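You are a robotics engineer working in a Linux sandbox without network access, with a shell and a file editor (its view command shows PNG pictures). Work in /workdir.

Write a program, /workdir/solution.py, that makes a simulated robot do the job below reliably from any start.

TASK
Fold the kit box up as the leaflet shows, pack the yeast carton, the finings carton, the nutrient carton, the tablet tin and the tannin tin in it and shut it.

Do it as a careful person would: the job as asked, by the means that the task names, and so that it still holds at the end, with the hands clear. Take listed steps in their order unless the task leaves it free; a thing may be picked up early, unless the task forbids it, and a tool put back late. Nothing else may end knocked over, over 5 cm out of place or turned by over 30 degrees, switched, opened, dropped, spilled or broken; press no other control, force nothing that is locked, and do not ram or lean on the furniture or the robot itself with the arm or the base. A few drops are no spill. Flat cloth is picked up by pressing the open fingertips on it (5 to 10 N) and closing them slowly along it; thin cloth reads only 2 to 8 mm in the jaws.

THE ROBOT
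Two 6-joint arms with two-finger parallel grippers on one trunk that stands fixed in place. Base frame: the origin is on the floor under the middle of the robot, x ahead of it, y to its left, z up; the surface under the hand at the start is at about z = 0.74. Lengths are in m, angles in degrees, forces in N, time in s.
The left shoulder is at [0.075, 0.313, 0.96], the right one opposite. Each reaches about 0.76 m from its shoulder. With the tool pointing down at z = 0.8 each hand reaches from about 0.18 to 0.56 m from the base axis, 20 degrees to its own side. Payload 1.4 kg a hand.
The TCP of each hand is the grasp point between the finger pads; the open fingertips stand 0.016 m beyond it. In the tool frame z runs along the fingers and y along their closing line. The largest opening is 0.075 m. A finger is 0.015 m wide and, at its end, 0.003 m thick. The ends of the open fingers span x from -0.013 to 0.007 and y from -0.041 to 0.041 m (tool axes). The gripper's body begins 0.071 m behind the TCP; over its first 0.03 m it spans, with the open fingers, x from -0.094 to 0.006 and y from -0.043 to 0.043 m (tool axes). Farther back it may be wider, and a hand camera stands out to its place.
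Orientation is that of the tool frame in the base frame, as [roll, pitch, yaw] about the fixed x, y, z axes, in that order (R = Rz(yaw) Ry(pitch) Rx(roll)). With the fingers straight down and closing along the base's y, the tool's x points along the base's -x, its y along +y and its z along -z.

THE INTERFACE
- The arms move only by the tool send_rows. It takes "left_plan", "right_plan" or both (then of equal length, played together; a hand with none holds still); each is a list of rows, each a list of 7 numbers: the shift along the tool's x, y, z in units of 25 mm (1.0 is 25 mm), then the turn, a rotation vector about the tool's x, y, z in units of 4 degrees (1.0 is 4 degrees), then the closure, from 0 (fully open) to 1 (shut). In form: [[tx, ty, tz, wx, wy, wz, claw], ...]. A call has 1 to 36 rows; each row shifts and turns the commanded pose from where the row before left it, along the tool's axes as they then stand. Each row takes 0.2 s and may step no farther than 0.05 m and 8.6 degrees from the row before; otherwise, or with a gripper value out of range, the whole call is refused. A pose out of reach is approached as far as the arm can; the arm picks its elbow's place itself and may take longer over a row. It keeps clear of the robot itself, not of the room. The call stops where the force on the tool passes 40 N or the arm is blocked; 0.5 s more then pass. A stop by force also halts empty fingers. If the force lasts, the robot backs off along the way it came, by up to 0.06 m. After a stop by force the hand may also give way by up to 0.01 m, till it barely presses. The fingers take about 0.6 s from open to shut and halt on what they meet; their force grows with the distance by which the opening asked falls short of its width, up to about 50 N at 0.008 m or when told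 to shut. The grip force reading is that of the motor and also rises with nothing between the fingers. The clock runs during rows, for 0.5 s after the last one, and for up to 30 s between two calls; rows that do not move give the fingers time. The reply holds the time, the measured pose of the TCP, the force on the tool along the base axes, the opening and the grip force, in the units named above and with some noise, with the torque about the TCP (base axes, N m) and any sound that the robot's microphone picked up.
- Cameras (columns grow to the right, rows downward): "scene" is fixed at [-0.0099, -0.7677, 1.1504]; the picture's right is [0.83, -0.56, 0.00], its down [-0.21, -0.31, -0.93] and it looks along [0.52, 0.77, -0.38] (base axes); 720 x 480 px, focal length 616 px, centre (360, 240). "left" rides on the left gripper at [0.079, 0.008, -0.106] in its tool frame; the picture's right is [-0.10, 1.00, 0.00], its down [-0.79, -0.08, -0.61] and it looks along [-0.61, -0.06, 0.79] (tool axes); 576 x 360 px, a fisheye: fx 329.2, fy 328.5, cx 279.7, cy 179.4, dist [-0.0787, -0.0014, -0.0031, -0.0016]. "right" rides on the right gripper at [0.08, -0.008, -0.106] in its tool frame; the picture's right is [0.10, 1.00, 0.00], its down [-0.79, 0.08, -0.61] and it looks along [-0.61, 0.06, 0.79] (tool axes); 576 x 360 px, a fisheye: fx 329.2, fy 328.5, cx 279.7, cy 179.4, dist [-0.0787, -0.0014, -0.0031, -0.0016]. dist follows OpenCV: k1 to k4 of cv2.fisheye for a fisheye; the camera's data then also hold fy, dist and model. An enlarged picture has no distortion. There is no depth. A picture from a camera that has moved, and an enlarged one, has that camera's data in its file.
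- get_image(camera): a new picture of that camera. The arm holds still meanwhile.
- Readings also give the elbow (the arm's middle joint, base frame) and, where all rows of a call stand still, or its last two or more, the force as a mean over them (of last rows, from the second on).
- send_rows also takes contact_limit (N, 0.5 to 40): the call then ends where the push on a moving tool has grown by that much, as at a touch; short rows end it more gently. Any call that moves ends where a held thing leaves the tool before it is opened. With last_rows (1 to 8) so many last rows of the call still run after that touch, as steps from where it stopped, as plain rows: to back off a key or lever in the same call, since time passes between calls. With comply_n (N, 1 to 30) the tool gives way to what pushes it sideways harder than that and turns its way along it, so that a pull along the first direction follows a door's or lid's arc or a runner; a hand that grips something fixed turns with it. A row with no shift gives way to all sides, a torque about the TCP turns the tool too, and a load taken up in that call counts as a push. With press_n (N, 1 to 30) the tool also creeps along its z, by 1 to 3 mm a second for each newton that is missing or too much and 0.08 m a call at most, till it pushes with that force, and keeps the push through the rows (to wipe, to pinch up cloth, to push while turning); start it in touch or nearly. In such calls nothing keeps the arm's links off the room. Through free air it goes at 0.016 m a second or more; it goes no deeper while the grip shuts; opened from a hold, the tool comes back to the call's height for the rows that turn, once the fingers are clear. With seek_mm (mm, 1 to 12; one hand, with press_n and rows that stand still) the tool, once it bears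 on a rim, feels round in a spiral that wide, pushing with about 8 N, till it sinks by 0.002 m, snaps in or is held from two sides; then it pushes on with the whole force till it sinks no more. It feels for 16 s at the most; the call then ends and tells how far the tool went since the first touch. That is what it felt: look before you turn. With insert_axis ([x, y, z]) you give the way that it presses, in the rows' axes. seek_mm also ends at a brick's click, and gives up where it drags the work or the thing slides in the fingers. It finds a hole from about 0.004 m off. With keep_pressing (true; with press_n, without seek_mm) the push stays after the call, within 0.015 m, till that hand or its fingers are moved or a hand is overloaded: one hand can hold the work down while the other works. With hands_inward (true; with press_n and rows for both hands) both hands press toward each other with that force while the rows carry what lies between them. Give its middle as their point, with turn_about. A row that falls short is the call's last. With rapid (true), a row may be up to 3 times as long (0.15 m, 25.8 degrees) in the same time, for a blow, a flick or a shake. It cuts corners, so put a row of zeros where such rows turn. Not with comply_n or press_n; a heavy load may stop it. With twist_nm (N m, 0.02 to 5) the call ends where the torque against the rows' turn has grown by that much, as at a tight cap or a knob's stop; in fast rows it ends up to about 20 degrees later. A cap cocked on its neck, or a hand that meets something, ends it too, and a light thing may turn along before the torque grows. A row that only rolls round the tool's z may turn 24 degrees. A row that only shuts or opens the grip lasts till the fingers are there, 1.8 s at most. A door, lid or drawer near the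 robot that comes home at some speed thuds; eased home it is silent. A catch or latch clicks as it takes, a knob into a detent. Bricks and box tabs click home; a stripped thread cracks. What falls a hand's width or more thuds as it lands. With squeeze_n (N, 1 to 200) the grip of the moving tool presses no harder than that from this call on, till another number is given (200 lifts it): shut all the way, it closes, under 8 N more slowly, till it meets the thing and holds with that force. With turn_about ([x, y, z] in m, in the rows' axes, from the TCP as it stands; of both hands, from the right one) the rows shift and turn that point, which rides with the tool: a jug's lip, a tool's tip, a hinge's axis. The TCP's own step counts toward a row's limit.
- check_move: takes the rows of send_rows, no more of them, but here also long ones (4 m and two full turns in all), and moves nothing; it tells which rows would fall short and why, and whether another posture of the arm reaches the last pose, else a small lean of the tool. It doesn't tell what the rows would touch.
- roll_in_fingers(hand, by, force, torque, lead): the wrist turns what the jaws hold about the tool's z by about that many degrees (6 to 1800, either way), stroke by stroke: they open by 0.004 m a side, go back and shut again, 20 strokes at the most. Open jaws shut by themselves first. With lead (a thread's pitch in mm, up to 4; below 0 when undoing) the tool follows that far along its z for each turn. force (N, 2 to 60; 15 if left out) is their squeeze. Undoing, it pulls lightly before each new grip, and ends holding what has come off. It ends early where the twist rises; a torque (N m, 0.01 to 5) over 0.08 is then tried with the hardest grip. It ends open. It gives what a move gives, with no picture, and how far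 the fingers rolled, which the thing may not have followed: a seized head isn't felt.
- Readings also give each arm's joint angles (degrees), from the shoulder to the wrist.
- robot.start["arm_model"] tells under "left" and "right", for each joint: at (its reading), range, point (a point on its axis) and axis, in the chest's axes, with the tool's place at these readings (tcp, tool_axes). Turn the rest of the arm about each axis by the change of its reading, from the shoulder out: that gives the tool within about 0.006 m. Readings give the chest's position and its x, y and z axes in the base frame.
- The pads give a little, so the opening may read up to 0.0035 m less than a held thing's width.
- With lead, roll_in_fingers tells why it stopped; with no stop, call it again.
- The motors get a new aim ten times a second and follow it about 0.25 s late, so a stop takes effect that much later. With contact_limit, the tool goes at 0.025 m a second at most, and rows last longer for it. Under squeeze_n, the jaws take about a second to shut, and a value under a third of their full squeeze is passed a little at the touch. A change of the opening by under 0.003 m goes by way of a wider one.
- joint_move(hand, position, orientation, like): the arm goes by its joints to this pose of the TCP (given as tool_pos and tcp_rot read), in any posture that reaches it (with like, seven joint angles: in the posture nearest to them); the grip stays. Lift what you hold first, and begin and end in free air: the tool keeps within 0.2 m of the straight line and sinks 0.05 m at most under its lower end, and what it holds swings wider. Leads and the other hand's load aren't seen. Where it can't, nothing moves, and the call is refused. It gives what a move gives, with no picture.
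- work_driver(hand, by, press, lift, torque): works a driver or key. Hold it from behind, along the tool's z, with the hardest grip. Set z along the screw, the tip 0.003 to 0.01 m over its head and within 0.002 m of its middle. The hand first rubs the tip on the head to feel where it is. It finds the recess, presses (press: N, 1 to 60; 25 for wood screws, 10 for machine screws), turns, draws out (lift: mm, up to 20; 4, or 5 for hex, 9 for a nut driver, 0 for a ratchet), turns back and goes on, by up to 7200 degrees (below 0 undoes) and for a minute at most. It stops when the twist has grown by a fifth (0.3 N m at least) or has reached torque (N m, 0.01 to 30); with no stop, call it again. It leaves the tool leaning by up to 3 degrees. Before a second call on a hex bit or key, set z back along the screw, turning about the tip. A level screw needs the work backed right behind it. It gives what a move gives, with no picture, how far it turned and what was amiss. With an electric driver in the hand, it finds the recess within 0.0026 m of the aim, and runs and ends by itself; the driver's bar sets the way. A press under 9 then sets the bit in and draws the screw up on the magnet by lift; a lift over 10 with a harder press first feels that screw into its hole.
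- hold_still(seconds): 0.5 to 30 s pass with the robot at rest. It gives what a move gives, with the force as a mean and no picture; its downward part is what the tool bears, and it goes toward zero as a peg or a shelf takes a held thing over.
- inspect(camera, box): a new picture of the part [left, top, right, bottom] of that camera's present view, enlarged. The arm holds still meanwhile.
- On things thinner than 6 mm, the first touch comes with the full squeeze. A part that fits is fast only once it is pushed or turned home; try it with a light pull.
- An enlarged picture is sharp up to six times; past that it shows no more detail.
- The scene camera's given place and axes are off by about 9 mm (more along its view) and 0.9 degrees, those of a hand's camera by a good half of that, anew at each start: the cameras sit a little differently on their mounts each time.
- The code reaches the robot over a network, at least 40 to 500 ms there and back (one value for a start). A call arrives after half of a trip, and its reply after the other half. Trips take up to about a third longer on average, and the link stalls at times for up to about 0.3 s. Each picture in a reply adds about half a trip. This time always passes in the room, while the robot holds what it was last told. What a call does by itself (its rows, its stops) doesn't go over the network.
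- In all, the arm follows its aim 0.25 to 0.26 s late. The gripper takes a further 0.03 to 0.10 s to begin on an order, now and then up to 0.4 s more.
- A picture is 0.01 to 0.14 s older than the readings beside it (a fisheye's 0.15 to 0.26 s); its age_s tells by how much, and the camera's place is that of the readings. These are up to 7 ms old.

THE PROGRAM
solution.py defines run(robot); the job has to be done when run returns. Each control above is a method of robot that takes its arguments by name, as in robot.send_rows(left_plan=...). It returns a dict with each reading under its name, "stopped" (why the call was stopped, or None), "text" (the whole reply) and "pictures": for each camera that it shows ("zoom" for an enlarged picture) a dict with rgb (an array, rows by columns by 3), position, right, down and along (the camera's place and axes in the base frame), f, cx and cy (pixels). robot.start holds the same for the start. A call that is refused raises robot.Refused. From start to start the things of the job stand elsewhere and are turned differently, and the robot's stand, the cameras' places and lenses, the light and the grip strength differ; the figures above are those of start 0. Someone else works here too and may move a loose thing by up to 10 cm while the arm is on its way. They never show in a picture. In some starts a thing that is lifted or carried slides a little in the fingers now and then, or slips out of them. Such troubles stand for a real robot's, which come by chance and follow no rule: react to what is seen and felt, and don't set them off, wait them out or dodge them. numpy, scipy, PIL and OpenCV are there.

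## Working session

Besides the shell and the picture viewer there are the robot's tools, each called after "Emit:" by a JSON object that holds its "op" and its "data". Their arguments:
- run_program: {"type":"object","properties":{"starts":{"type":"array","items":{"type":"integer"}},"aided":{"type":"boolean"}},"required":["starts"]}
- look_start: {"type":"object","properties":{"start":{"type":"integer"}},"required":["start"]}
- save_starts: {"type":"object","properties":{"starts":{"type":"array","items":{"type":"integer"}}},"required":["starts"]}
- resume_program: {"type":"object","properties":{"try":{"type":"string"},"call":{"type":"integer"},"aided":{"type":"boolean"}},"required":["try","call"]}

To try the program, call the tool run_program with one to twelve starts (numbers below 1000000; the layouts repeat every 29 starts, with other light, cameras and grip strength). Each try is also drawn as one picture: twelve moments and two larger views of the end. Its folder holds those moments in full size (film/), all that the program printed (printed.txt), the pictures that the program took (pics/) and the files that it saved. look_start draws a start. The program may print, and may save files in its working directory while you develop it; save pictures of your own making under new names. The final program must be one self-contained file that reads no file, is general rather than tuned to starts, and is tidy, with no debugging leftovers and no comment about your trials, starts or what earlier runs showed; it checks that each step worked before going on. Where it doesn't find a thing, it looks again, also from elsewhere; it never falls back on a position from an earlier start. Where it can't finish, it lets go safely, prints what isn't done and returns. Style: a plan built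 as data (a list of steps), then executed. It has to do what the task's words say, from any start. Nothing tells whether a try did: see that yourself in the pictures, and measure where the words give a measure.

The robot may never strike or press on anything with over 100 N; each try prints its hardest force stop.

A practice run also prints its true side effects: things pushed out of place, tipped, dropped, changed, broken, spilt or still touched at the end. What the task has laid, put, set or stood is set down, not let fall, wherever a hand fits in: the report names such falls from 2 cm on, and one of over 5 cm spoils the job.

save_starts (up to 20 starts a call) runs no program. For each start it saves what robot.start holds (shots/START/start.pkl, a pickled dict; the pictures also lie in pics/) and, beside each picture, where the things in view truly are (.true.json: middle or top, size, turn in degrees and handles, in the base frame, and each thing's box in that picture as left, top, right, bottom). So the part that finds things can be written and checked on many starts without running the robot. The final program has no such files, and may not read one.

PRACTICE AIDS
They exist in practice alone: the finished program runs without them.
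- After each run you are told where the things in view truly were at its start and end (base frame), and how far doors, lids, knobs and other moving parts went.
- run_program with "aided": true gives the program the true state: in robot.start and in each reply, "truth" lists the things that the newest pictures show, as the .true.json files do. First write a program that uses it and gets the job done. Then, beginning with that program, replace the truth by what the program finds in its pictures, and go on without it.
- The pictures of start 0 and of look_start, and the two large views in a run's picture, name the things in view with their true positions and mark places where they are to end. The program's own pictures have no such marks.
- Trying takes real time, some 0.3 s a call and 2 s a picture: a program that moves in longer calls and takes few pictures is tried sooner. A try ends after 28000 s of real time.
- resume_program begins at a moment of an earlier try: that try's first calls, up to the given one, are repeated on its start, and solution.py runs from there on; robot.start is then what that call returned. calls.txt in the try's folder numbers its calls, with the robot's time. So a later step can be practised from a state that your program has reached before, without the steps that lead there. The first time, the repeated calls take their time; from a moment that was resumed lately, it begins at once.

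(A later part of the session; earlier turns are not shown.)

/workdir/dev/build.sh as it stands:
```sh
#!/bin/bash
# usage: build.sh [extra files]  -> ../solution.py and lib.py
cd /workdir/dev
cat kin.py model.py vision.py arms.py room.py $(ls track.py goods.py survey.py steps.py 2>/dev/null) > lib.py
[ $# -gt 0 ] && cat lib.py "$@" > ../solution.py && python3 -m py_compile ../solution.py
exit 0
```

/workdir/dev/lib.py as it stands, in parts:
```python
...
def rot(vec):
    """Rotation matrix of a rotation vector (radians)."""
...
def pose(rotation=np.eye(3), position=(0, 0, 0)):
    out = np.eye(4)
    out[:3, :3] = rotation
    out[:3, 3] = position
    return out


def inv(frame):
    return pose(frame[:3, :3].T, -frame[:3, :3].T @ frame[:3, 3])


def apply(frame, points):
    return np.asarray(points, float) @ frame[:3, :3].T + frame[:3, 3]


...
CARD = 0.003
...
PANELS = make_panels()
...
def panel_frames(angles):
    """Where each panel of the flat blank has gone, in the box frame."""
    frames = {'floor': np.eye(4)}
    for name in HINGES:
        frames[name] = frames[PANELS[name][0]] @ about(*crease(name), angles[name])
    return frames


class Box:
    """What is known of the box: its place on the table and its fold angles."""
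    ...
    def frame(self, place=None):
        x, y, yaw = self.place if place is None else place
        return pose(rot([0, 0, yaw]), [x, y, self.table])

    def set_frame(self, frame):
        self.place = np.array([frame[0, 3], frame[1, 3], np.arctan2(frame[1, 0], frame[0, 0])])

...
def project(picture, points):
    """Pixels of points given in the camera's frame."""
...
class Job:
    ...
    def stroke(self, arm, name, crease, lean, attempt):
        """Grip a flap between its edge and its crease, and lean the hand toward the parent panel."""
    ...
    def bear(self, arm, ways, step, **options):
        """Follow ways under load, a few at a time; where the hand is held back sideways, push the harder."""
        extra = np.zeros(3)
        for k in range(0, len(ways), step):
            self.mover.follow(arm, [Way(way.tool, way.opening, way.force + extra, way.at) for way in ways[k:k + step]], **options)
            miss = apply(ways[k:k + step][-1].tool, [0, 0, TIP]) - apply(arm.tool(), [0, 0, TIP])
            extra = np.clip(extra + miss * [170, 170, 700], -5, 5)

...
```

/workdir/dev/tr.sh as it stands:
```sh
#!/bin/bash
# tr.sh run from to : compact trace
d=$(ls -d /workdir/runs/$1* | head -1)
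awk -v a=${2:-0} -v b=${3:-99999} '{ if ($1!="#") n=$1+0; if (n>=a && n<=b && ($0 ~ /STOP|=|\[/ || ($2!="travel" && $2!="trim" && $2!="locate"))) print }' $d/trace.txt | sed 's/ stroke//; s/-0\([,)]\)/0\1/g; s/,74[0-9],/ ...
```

```bash
cd /workdir/dev; ./tr.sh 039 157 210 130 | cut -c1-125; ./tr.sh 039 210 349 150 | grep -v "let_up\|hold_down\|_wal\|slide\|squeeze.*g[25]\|arrange"
```

```text
157 travel R(87,2,84) m(2,1,-1) z(0,0) F(0,0,-2) o75.1 g0 box=367,-116,-165,0 side+=57 side-=54
161 overfold R(-105,1,61) m(1,1,-2) z(0,0) F(-3,-1,0) o75.0 g0
162 overfold R(-104,2,12) m(2,2,-6) z(-12,0) F(-3,0,-1) o75.0 g0 side-=51
163 overfold R(-103,0,9) m(3,0,-3) z(-12,0) F(1,0,17) o74.9 g0
164 overfold R(-111,-1,17) m(-5,-2,-6) z(-50,1) F(-2,1,15) o45.3 g1 box=342,-125,-163,0 side-=58
165 squeeze R(-110,0,15) m(-11,-1,1) z(-51,1) F(-4,0,19) o24.3 g0 side-=49 STOP row 8 (right hand): the arm was blocked
166 squeeze R(-104,-1,14) m(-5,-1,-1) z(-49,1) F(-6,1,13) o24.3 g0 STOP row 10 (right hand): the arm was blocke
167 squeeze R(-102,-1,13) m(-2,-2,-1) z(-48,1) F(-6,2,14) o24.3 g0 STOP row 10 (right hand): the arm was blocke
168 squeeze R(-98,-2,9) m(-3,-4,0) z(-50,1) F(-2,0,24) o9.4 g0 STOP row 11 (right hand): the arm was blocke
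169 squeeze R(-97,-4,8) m(-2,-6,-1) z(-49,0) F(-2,-1,20) o9.4 g0 STOP row 11 (right hand): the arm was blocke
170 squeeze R(-98,-2,9) m(-3,-4,0) z(-49,0) F(-6,2,20) o9.4 g0 STOP row 11 (right hand): the arm was blocke
171 overfold R(-117,-5,47) m(9,-6,-16) z(3,0) F(3,1,0) o75.1 g0 box=346,-121,-165,0 side-=43
173 R(-111,-5,2) m(12,-5,-7) z(6,0) F(6,1,4) o54.8 g0
176 R(-120,-4,-2) m(0,-3,-4) z(3,-1) F(1,-1,17) o54.6 g0 box=350,-121,-165,0
177 R(-118,-3,-2) m(2,-2,-10) z(3,-2) F(1,-1,7) o54.6 g0
178 squeeze R(-107,-4,-2) m(6,-3,-7) z(4,0) F(-2,0,12) o26.0 g1 box=352,-121,-165,0 side-=64
179 R(-99,-7,12) m(5,-5,-6) z(-48,-1) F(3,0,15) o25.9 g0 box=349,-122,-165,0 side-=113
180 squeeze R(-96,-5,9) m(1,-5,-6) z(-50,0) F(-3,1,8) o16.3 g0 box=347,-123,-164,0 side-=125
181 squeeze R(-92,-5,5) m(2,-4,-6) z(-50,0) F(-3,1,9) o5.1 g4 side-=138 be-=-4 fe-=-4
182 squeeze R(-91,-5,5) m(0,-4,-5) z(-50,0) F(-3,2,10) o2.4 g30 side-=140 be-=-9 fe-=-9
183 R(-101,-2,9) m(-6,-3,3) z(5,0) F(1,-1,12) o2.2 g30 box=344,-123,-164,0 side-=86 be-=-1 fe-=-1
184 R(-107,-7,44) m(-2,-7,-10) z(0,-1) F(-3,0,0) o26.3 g0 side-=80
# {box: (343, -124, 741, -164.0, 0), side+: 57.8, back ear+: -0.4, side-: 80.5, wing-: 1.3, back ear-: -1.2, front ear-: -1.0
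# arrange [-0.1] [0.15] [  40. -120.    0.] -20.00
189 take_wall R(-106,2,22) m(-1,2,-1) z(10,0) F(1,-1,1) o30.0 g0
192 squeeze R(-104,1,18) m(2,1,-6) z(10,0) F(0,0,0) o2.3 g58 box=342,-125,-164,0
193 slide R(-104,1,24) m(1,2,-3) z(10,1) F(4,1,0) o2.7 g20 box=382,-245,176,2 side-=79
195 leave_wal R(-104,1,19) m(1,2,-4) z(10,1) F(-1,0,0) o30.5 g0 box=382,-245,176,0
196 leave_wal R(-111,2,61) m(3,3,-12) z(11,1) F(0,-2,-1) o30.5 g0
# side+ right 49 [0.15] [101.5   0.    0. ] [-0. -1. -0.]
201 overfold R(108,4,60) m(4,4,-3) z(1,1) F(2,0,-1) o74.8 g0
202 overfold R(106,4,16) m(3,4,-3) z(16,2) F(2,0,0) o74.8 g0
203 overfold R(105,4,13) m(2,4,0) z(16,1) F(0,2,19) o74.1 g0
204 overfold R(99,3,20) m(17,3,-2) z(28,1) F(-3,1,3) o60.1 g0 side+=73 STOP row 4 (right hand): the force on the to
205 squeeze R(79,4,9) m(2,4,-5) z(47,1) F(2,1,22) o19.5 g0 side+=134
206 squeeze R(88,3,13) m(16,3,4) z(51,1) F(4,0,22) o8.9 g1 side+=136 fe+=-4 be+=-4 STOP row 7 (right hand): the held thing le
207 squeeze R(83,5,5) m(10,5,-3) z(51,1) F(7,2,20) o8.8 g6 side+=142 fe+=-16 be+=-16 side-=73
208 overfold R(110,1,59) m(-9,1,-4) z(-3,0) F(-1,0,-1) o75.0 g0 side+=82 fe+=0 be+=0
# {box: (383, -245, 741, 176.0, 0), side+: 81.6, side-: 73.4, wing-: 1.2, back ear-: -1.1, front ear-: -1.0}
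# front ear+ left 0.09 0.07 [ -0. 200.   5.]
215 turn_ear L(128,-122,20) m(2,-5,-7) z(-11,18) F(0,0,2) o0.1 g0
216 turn_ear L(97,-95,28) m(18,-33,-3) z(-9,11) F(4,-10,3) o0.1 g0 box=389,-247,175,1 side+=104 fe+=22 front=-4 top=2
217 turn_ear L(76,-100,84) m(-5,0,3) z(-12,19) F(0,-1,-2) o0.1 g0 box=393,-246,174,0 side+=82 fe+=11 front=-1
# front ear+ right 0.13 0.03 [  -0. -165.    5.]
225 turn_ear R(131,-129,20) m(-1,1,-8) z(-1,0) F(-1,0,0) o0.2 g17
226 turn_ear R(88,-69,30) m(5,-1,0) z(0,0) F(-1,-2,0) o0.2 g16 box=404,-252,177,0 side+=84 fe+=138 top=0
227 turn_ear R(85,-116,81) m(-1,1,-1) z(-1,0) F(0,0,0) o0.2 g16 side+=80 fe+=74
# {box: (404, -252, 741, 177.0, 0), side+: 79.9, front ear+: 73.5, back ear+: -0.4, side-: 73.4, lid: 0.4, wing-: 1.2, back ear-: -1.1, front ear-: -0
# front ear- right 0.10 0.06 [  -0. -165.    5.]
237 turn_ear R(-146,-121,28) m(-1,-2,2) z(-22,-4) F(-1,0,1) o0.2 g16
238 turn_ear R(-111,-82,46) m(-19,-15,13) z(-26,-8) F(-2,-4,0) o0.2 g16 box=393,-256,173,0 side-=89 fe-=14
239 turn_ear R(-92,-112,94) m(-4,0,9) z(-23,-6) F(1,1,-1) o0.2 g17 side-=80
# front ear- right 0.11 0.05 [  -0. -165.    5.]
248 turn_ear R(-119,-127,25) m(2,-2,-4) z(0,-1) F(0,1,1) o0.2 g16
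249 turn_ear R(-106,-84,33) m(-27,-6,2) z(-5,-1) F(2,0,0) o0.2 g16 box=377,-257,169,0 side-=92 fe-=15
250 turn_ear R(-80,-118,79) m(-4,2,-3) z(-1,1) F(0,1,-1) o0.2 g16 side-=80 fe-=13
260 trim R(104,4,23) m(-2,1,-3) z(-11,1) F(-2,-1,0) o2.8 g20 box=378,-194,179,0
# front ear- left 0.10 0.06 [ -0. 200.   5.]
269 turn_ear L(-136,-123,28) m(-1,3,0) z(-12,19) F(-1,0,0) o0.1 g0
270 turn_ear L(-87,-51,38) m(-9,2,7) z(-14,19) F(3,-5,0) o0.1 g0 side-=71 fe-=137
271 turn_ear L(-85,-110,71) m(-1,-7,-11) z(-11,17) F(1,-1,-2) o0.1 g0 fe-=73
# {box: (379, -194, 742, 179.0, 0), side+: 78.8, front ear+: 73.3, back ear+: -0.4, top: 1.2, inner: 0.8, side-: 70.9, wing-: 1.1, back ear-: -1.0, fr
# back ear- right 0.15 0.01 [ -0. -60.   5.]
281 turn_ear R(-145,108,26) m(-2,1,1) z(-1,0) F(-1,1,1) o0.0 g45
282 turn_ear R(-93,58,37) m(-11,-1,3) z(-2,0) F(3,1,1) o0.0 g45 side-=68 be-=147
283 turn_ear R(-84,98,91) m(-3,-2,4) z(-1,0) F(0,-1,-2) o0.0 g46 be-=78
# {box: (378, -195, 741, 179.0, 0), side+: 78.8, front ear+: 73.2, back ear+: -0.4, top: 1.2, inner: 0.7, side-: 67.9, wing-: 1.1, back ear-: 77.6, fr
# back ear+ right 0.15 0.01 [   0. -165.    5.]
291 turn_ear R(138,110,22) m(0,2,-5) z(0,0) F(0,-1,1) o0.0 g45
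292 turn_ear R(80,58,29) m(2,0,-3) z(0,0) F(-2,1,0) o0.0 g45 box=380,-195,179,0 side+=78 be+=141
293 turn_ear R(69,100,86) m(-7,0,3) z(-2,1) F(1,0,-1) o0.0 g45 be+=74
# {box: (379, -195, 742, 179.0, 0), side+: 77.4, front ear+: 73.2, back ear+: 74.5, side-: 67.9, wing-: 1.1, back ear-: 77.6, front ear-: 72.9}
# top right 49 [0.05] [   0.  -130.5    0. ] [1. 0. 0.]
300 R(-7,-161,10) m(-7,-1,2) z(-1,2) F(2,2,1) o71.5 g0
303 R(-1,-160,0) m(-1,0,-1) z(0,3) F(2,4,16) o70.7 g0
304 R(0,-159,0) m(-1,1,-10) z(0,3) F(2,3,13) o70.9 g0
305 squeeze R(0,-156,-1) m(-1,-3,-8) z(0,3) F(0,-4,16) o53.6 g15 box=380,-192,179,0
306 R(0,-149,20) m(0,5,-10) z(0,-47) F(1,-1,10) o46.5 g0 box=379,-200,179,0 inner=12 side-=72 fe-=136
307 R(0,-155,15) m(-1,0,-5) z(0,-27) F(2,0,4) o47.2 g0 side-=69 fe-=92
308 R(0,-167,56) m(0,-3,-1) z(-1,0) F(3,2,0) o70.1 g0 box=379,-203,179,0 fe-=75
# {box: (379, -203, 742, 179.0, 0), side+: 77.4, front ear+: 73.1, back ear+: 74.3, top: 0.4, inner: 11.8, side-: 69.0, wing-: 1.1, back ear-: 77.3, f
314 squeeze R(105,0,22) m(0,0,-2) z(-13,0) F(0,0,-1) o2.8 g17 side+=77
316 trim R(106,-1,28) m(-9,-1,2) z(-15,0) F(0,0,-2) o2.8 g17 box=367,-172,-171,2 side+=73
# front 0.06 45 0.00 1
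326 curl_fron L(2,-199,7) m(2,0,-5) z(1,45) F(1,-1,1) o0.1 g0
329 curl_fron L(-2,-190,7) m(-2,-14,4) z(1,46) F(0,0,0) o0.1 g0 STOP row 4 (left hand): the force on the too
330 bear L(8,-171,43) m(7,7,11) z(1,47) F(0,-2,-2) o0.1 g0 box=371,-193,-171,0 front=13 top=7 inner=22
331 bear L(8,-170,45) m(7,-12,-20) z(-1,41) F(0,-1,-2) o0.1 g0 box=373,-201,-171,0 inner=24
332 bear L(-8,-119,116) m(-13,28,42) z(-5,52) F(0,0,0) o0.1 g0 box=375,-206,-172,0 front=7 inner=13 top=0
333 curl_fron L(13,-215,6) m(7,-3,4) z(0,45) F(1,0,2) o0.1 g0
340 bear L(-3,-184,52) m(-5,24,35) z(0,52) F(0,0,-1) o0.1 g0
341 bear L(15,-197,33) m(14,0,3) z(2,45) F(1,-1,-2) o0.1 g0
342 bear L(3,-186,34) m(2,-3,-5) z(-1,43) F(0,0,-1) o0.1 g0
343 bear L(-3,-163,44) m(-5,6,3) z(-3,37) F(0,-1,0) o0.1 g0
344 bear L(7,-166,22) m(6,-13,-16) z(-1,17) F(2,-2,1) o0.1 g0
345 bear L(-5,-131,34) m(-6,8,5) z(-3,12) F(2,-2,0) o0.1 g0
346 curl_fron L(9,-225,60) m(8,-6,0) z(0,44) F(-1,0,0) o0.1 g0
# {box: (372, -209, 742, -171.0, 0), side+: 73.4, front ear+: 72.7, back ear+: 73.9, front: 5.7, top: 0.3, inner: 12.9, side-: 69.0, wing-: 1.1, back 
# front 0.02 45 0.03 -1
```

```bash
cd /workdir/dev
cat > data.py <<'E'
"""hand pictures with believed camera and true box state"""
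import pickle,glob,json,os,numpy as np,cv2
from lib import *
SHORT={'left side':'side-','right side':'side+','left front ear':'front ear-','right front ear':'front ear+','left back ear':'back ear-','right back ear':'back ear+','front wall':'front','wall top':'top','inner wall':'inner','back wall':'back','lid':'lid','lid flap':'flap','left lid wing':'wing-','right lid wing':'wing+'}
def load(run):
    d=glob.glob(f'/workdir/runs/{run}*')[0]; items=pickle.load(open(d+'/log.pkl','rb'))
    files=sorted(glob.glob(d+'/pics/*.png')); files=[f for f in files if not os.path.basename(f).startswith('000')]
    want=[(k,c) for k,it in enumerate(items) if it[0] in ('get_image','inspect') for c in it[2]['pictures']]
    files=files[-len(want):]; out=[]; truth={}
    ck=pickle.load(open(sorted(glob.glob(d+'/ck_*.pkl'))[0],'rb')); G=ck['extra']['gauge']; table=ck['box']['table']
    for t in ck['start'].get('truth',[]): truth[t['name']]=t
    at=dict(zip(want,files))
    for k,it in enumerate(items):
        for t in it[2].get('truth',[]): truth[t['name']]=t
        for c in it[2]['pictures'] if it[0]=='get_image' else ():
            if c=='scene': continue
            f=at[(k,c)]; assert c in f,(f,c)
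            p=dict(it[2]['pictures'][c]); p['rgb']=cv2.imread(f)[...,::-1].copy()
            b=truth['kit box']; box=Box(0,0,0,table); box.set_frame(G@pose(rot([0,0,np.radians(b['yaw'])]),[*b['centre'][:2],table]))
            for n,t in truth.items():
                if n[8:] in SHORT: box.angles[SHORT[n[8:]]]=t['now']
            a=it[3]['arms'][c]
            out.append(dict(file=f,picture=p,box=box,camera=a['camera'],tool=a['tool'],opening=a['opening'],side=c,tilt=b['tilt'],arms=it[3]['arms'],before=it[3]['box']))
    return out
def draw(picture,camera,box,col=(0,255,0),img=None):
    img=picture['rgb'].copy() if img is None else img
    for name,f in panel_frames(box.angles).items():
        o=np.c_[PANELS[name][3],np.full(len(PANELS[name][3]),CARD/2)]
        for a,b in zip(o,np.roll(o,1,0)):
            P=project(picture,apply(inv(camera)@box.frame()@f,np.linspace(a,b,12)))
            for p in P:
                if np.abs(p).max()<3000: cv2.circle(img,(int(p[0]),int(p[1])),1,col,-1)
    return img
def sheet(imgs,cols,name='/workdir/pics/m.png',w=None):
    if w: imgs=[cv2.resize(i,(w,int(i.shape[0]*w/i.shape[1])),interpolation=cv2.INTER_AREA) for i in imgs]
    while len(imgs)%cols: imgs.append(imgs[0]*0)
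    cv2.imwrite(name,np.vstack([np.hstack(imgs[k:k+cols]) for k in range(0,len(imgs),cols)])[...,::-1])
E
./build.sh; python3 -c "
from data import *
D=load('039')+load('035')+load('037'); print(len(D))
sel=D[1:45:5]
sheet([draw(d['picture'],d['camera'],d['box']) for d in sel],3)"
```

```text
87
```

View /workdir/pics/m.png

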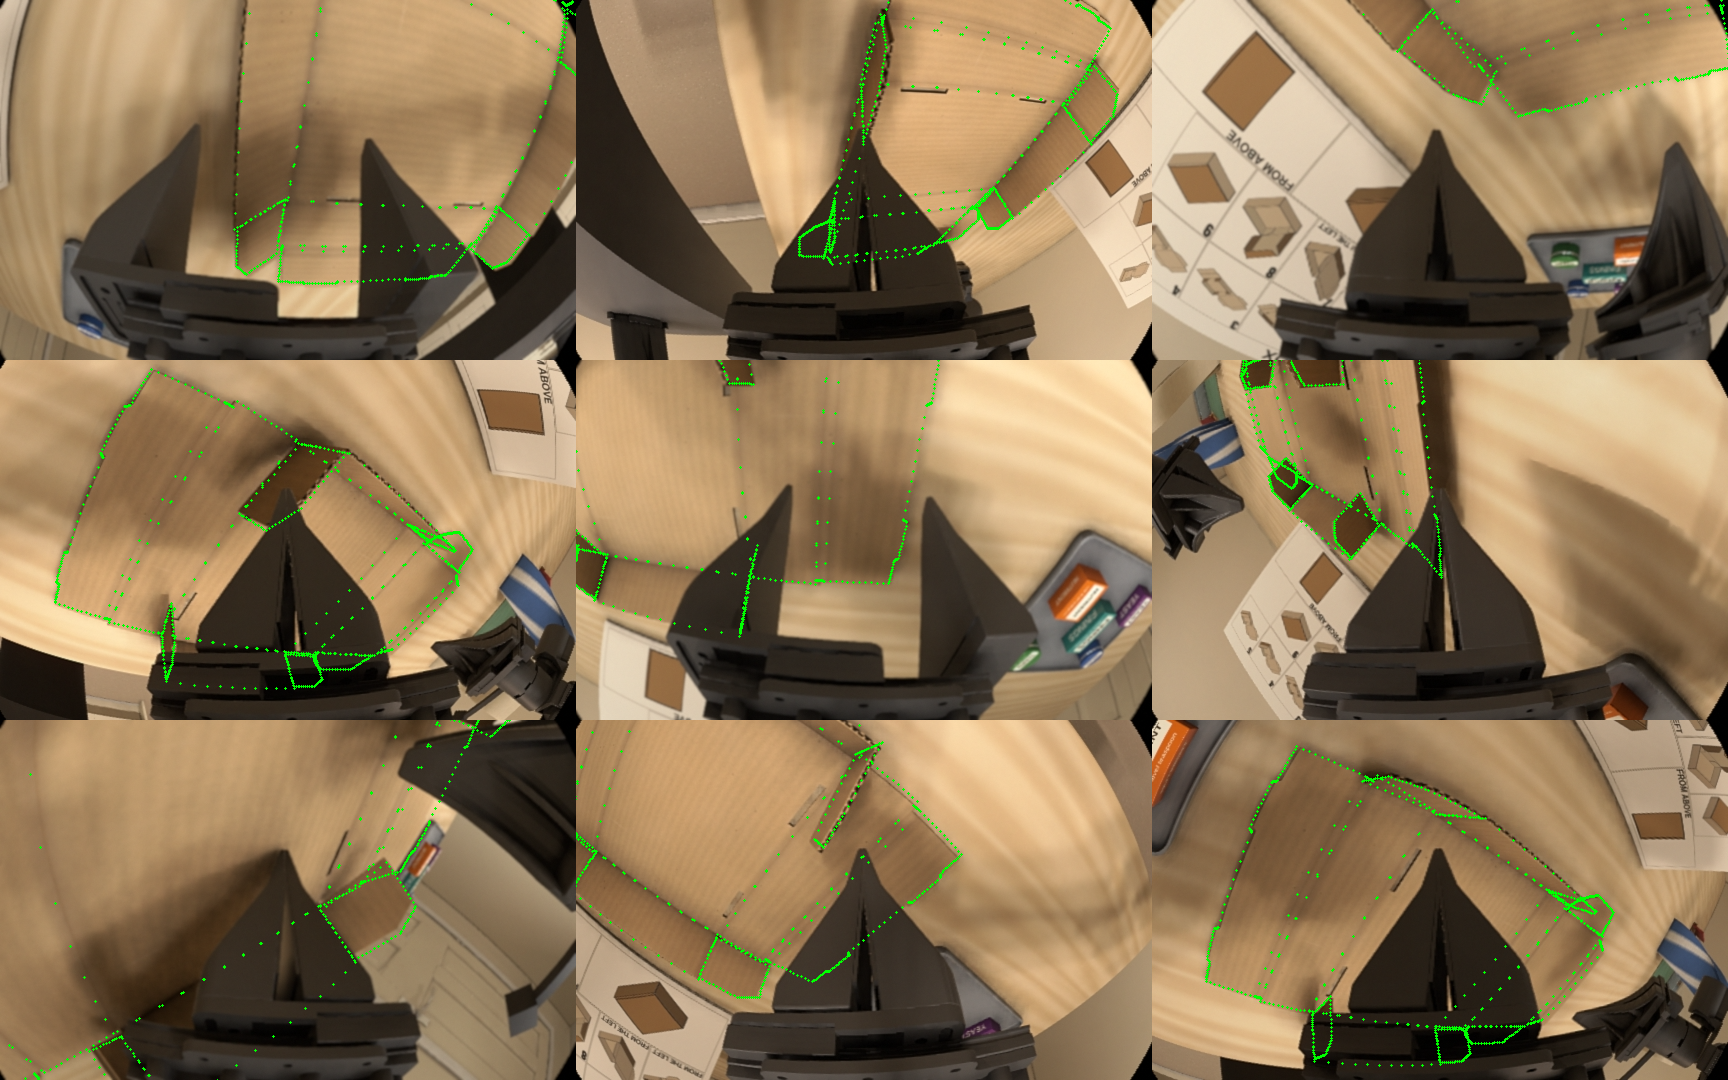

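```bash
cd /workdir; ls; ls dev; wc -l dev/*.py
```

```text
__pycache__
dev
pics
runs
shots
solution.py
start0
an1.py
an10.py
an11.py
an12.py
an13.py
an14.py
an15.py
an16.py
an2.py
an3.py
an4.py
an5.py
an6.py
an7.py
an8.py
an9.py
arms.py
build.sh
cam0.py
ck.sh
data.py
dbg.py
exp1.py
exp10.py
exp11.py
exp12.py
exp13.py
exp14.py
exp15.py
exp16.py
exp17.py
exp18.py
exp19.py
exp2.py
exp20.py
exp21.py
exp22.py
exp23.py
exp3.py
exp4.py
exp5.py
exp6.py
exp7.py
exp8.py
exp9.py
flat0.py
fold0.py
kin.py
lib.py
mock.py
model.py
mont.py
pinch0.py
pinch1.py
room.py
state.py
steps.py
steps_v1.py
survey.py
t1.py
t2.py
t3.py
t4.py
t_find.py
tr.sh
vision.py
    16 dev/an1.py
     9 dev/an10.py
    16 dev/an11.py
    12 dev/an12.py
     9 dev/an13.py
    12 dev/an14.py
    15 dev/an15.py
    20 dev/an16.py
     8 dev/an2.py
    13 dev/an3.py
    14 dev/an4.py
     9 dev/an5.py
    28 dev/an6.py
     7 dev/an7.py
    19 dev/an8.py
     9 dev/an9.py
   222 dev/arms.py
    19 dev/cam0.py
    37 dev/data.py
   109 dev/dbg.py
    39 dev/exp1.py
    21 dev/exp10.py
    20 dev/exp11.py
     6 dev/exp12.py
    18 dev/exp13.py
     9 dev/exp14.py
    19 dev/exp15.py
    46 dev/exp16.py
    58 dev/exp17.py
    26 dev/exp18.py
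    27 dev/exp19.py
    33 dev/exp2.py
     8 dev/exp20.py
    32 dev/exp21.py
    17 dev/exp22.py
    18 dev/exp23.py
    27 dev/exp3.py
    27 dev/exp4.py
    21 dev/exp5.py
    31 dev/exp6.py
    48 dev/exp7.py
    26 dev/exp8.py
    38 dev/exp9.py
    94 dev/flat0.py
   235 dev/fold0.py
   150 dev/kin.py
  1434 dev/lib.py
    31 dev/mock.py
    79 dev/model.py
    15 dev/mont.py
    19 dev/pinch0.py
    22 dev/pinch1.py
   100 dev/room.py
     1 dev/state.py
   544 dev/steps.py
   411 dev/steps_v1.py
   128 dev/survey.py
    14 dev/t1.py
    15 dev/t2.py
    16 dev/t3.py
     9 dev/t4.py
    13 dev/t_find.py
   211 dev/vision.py
  4759 total
```

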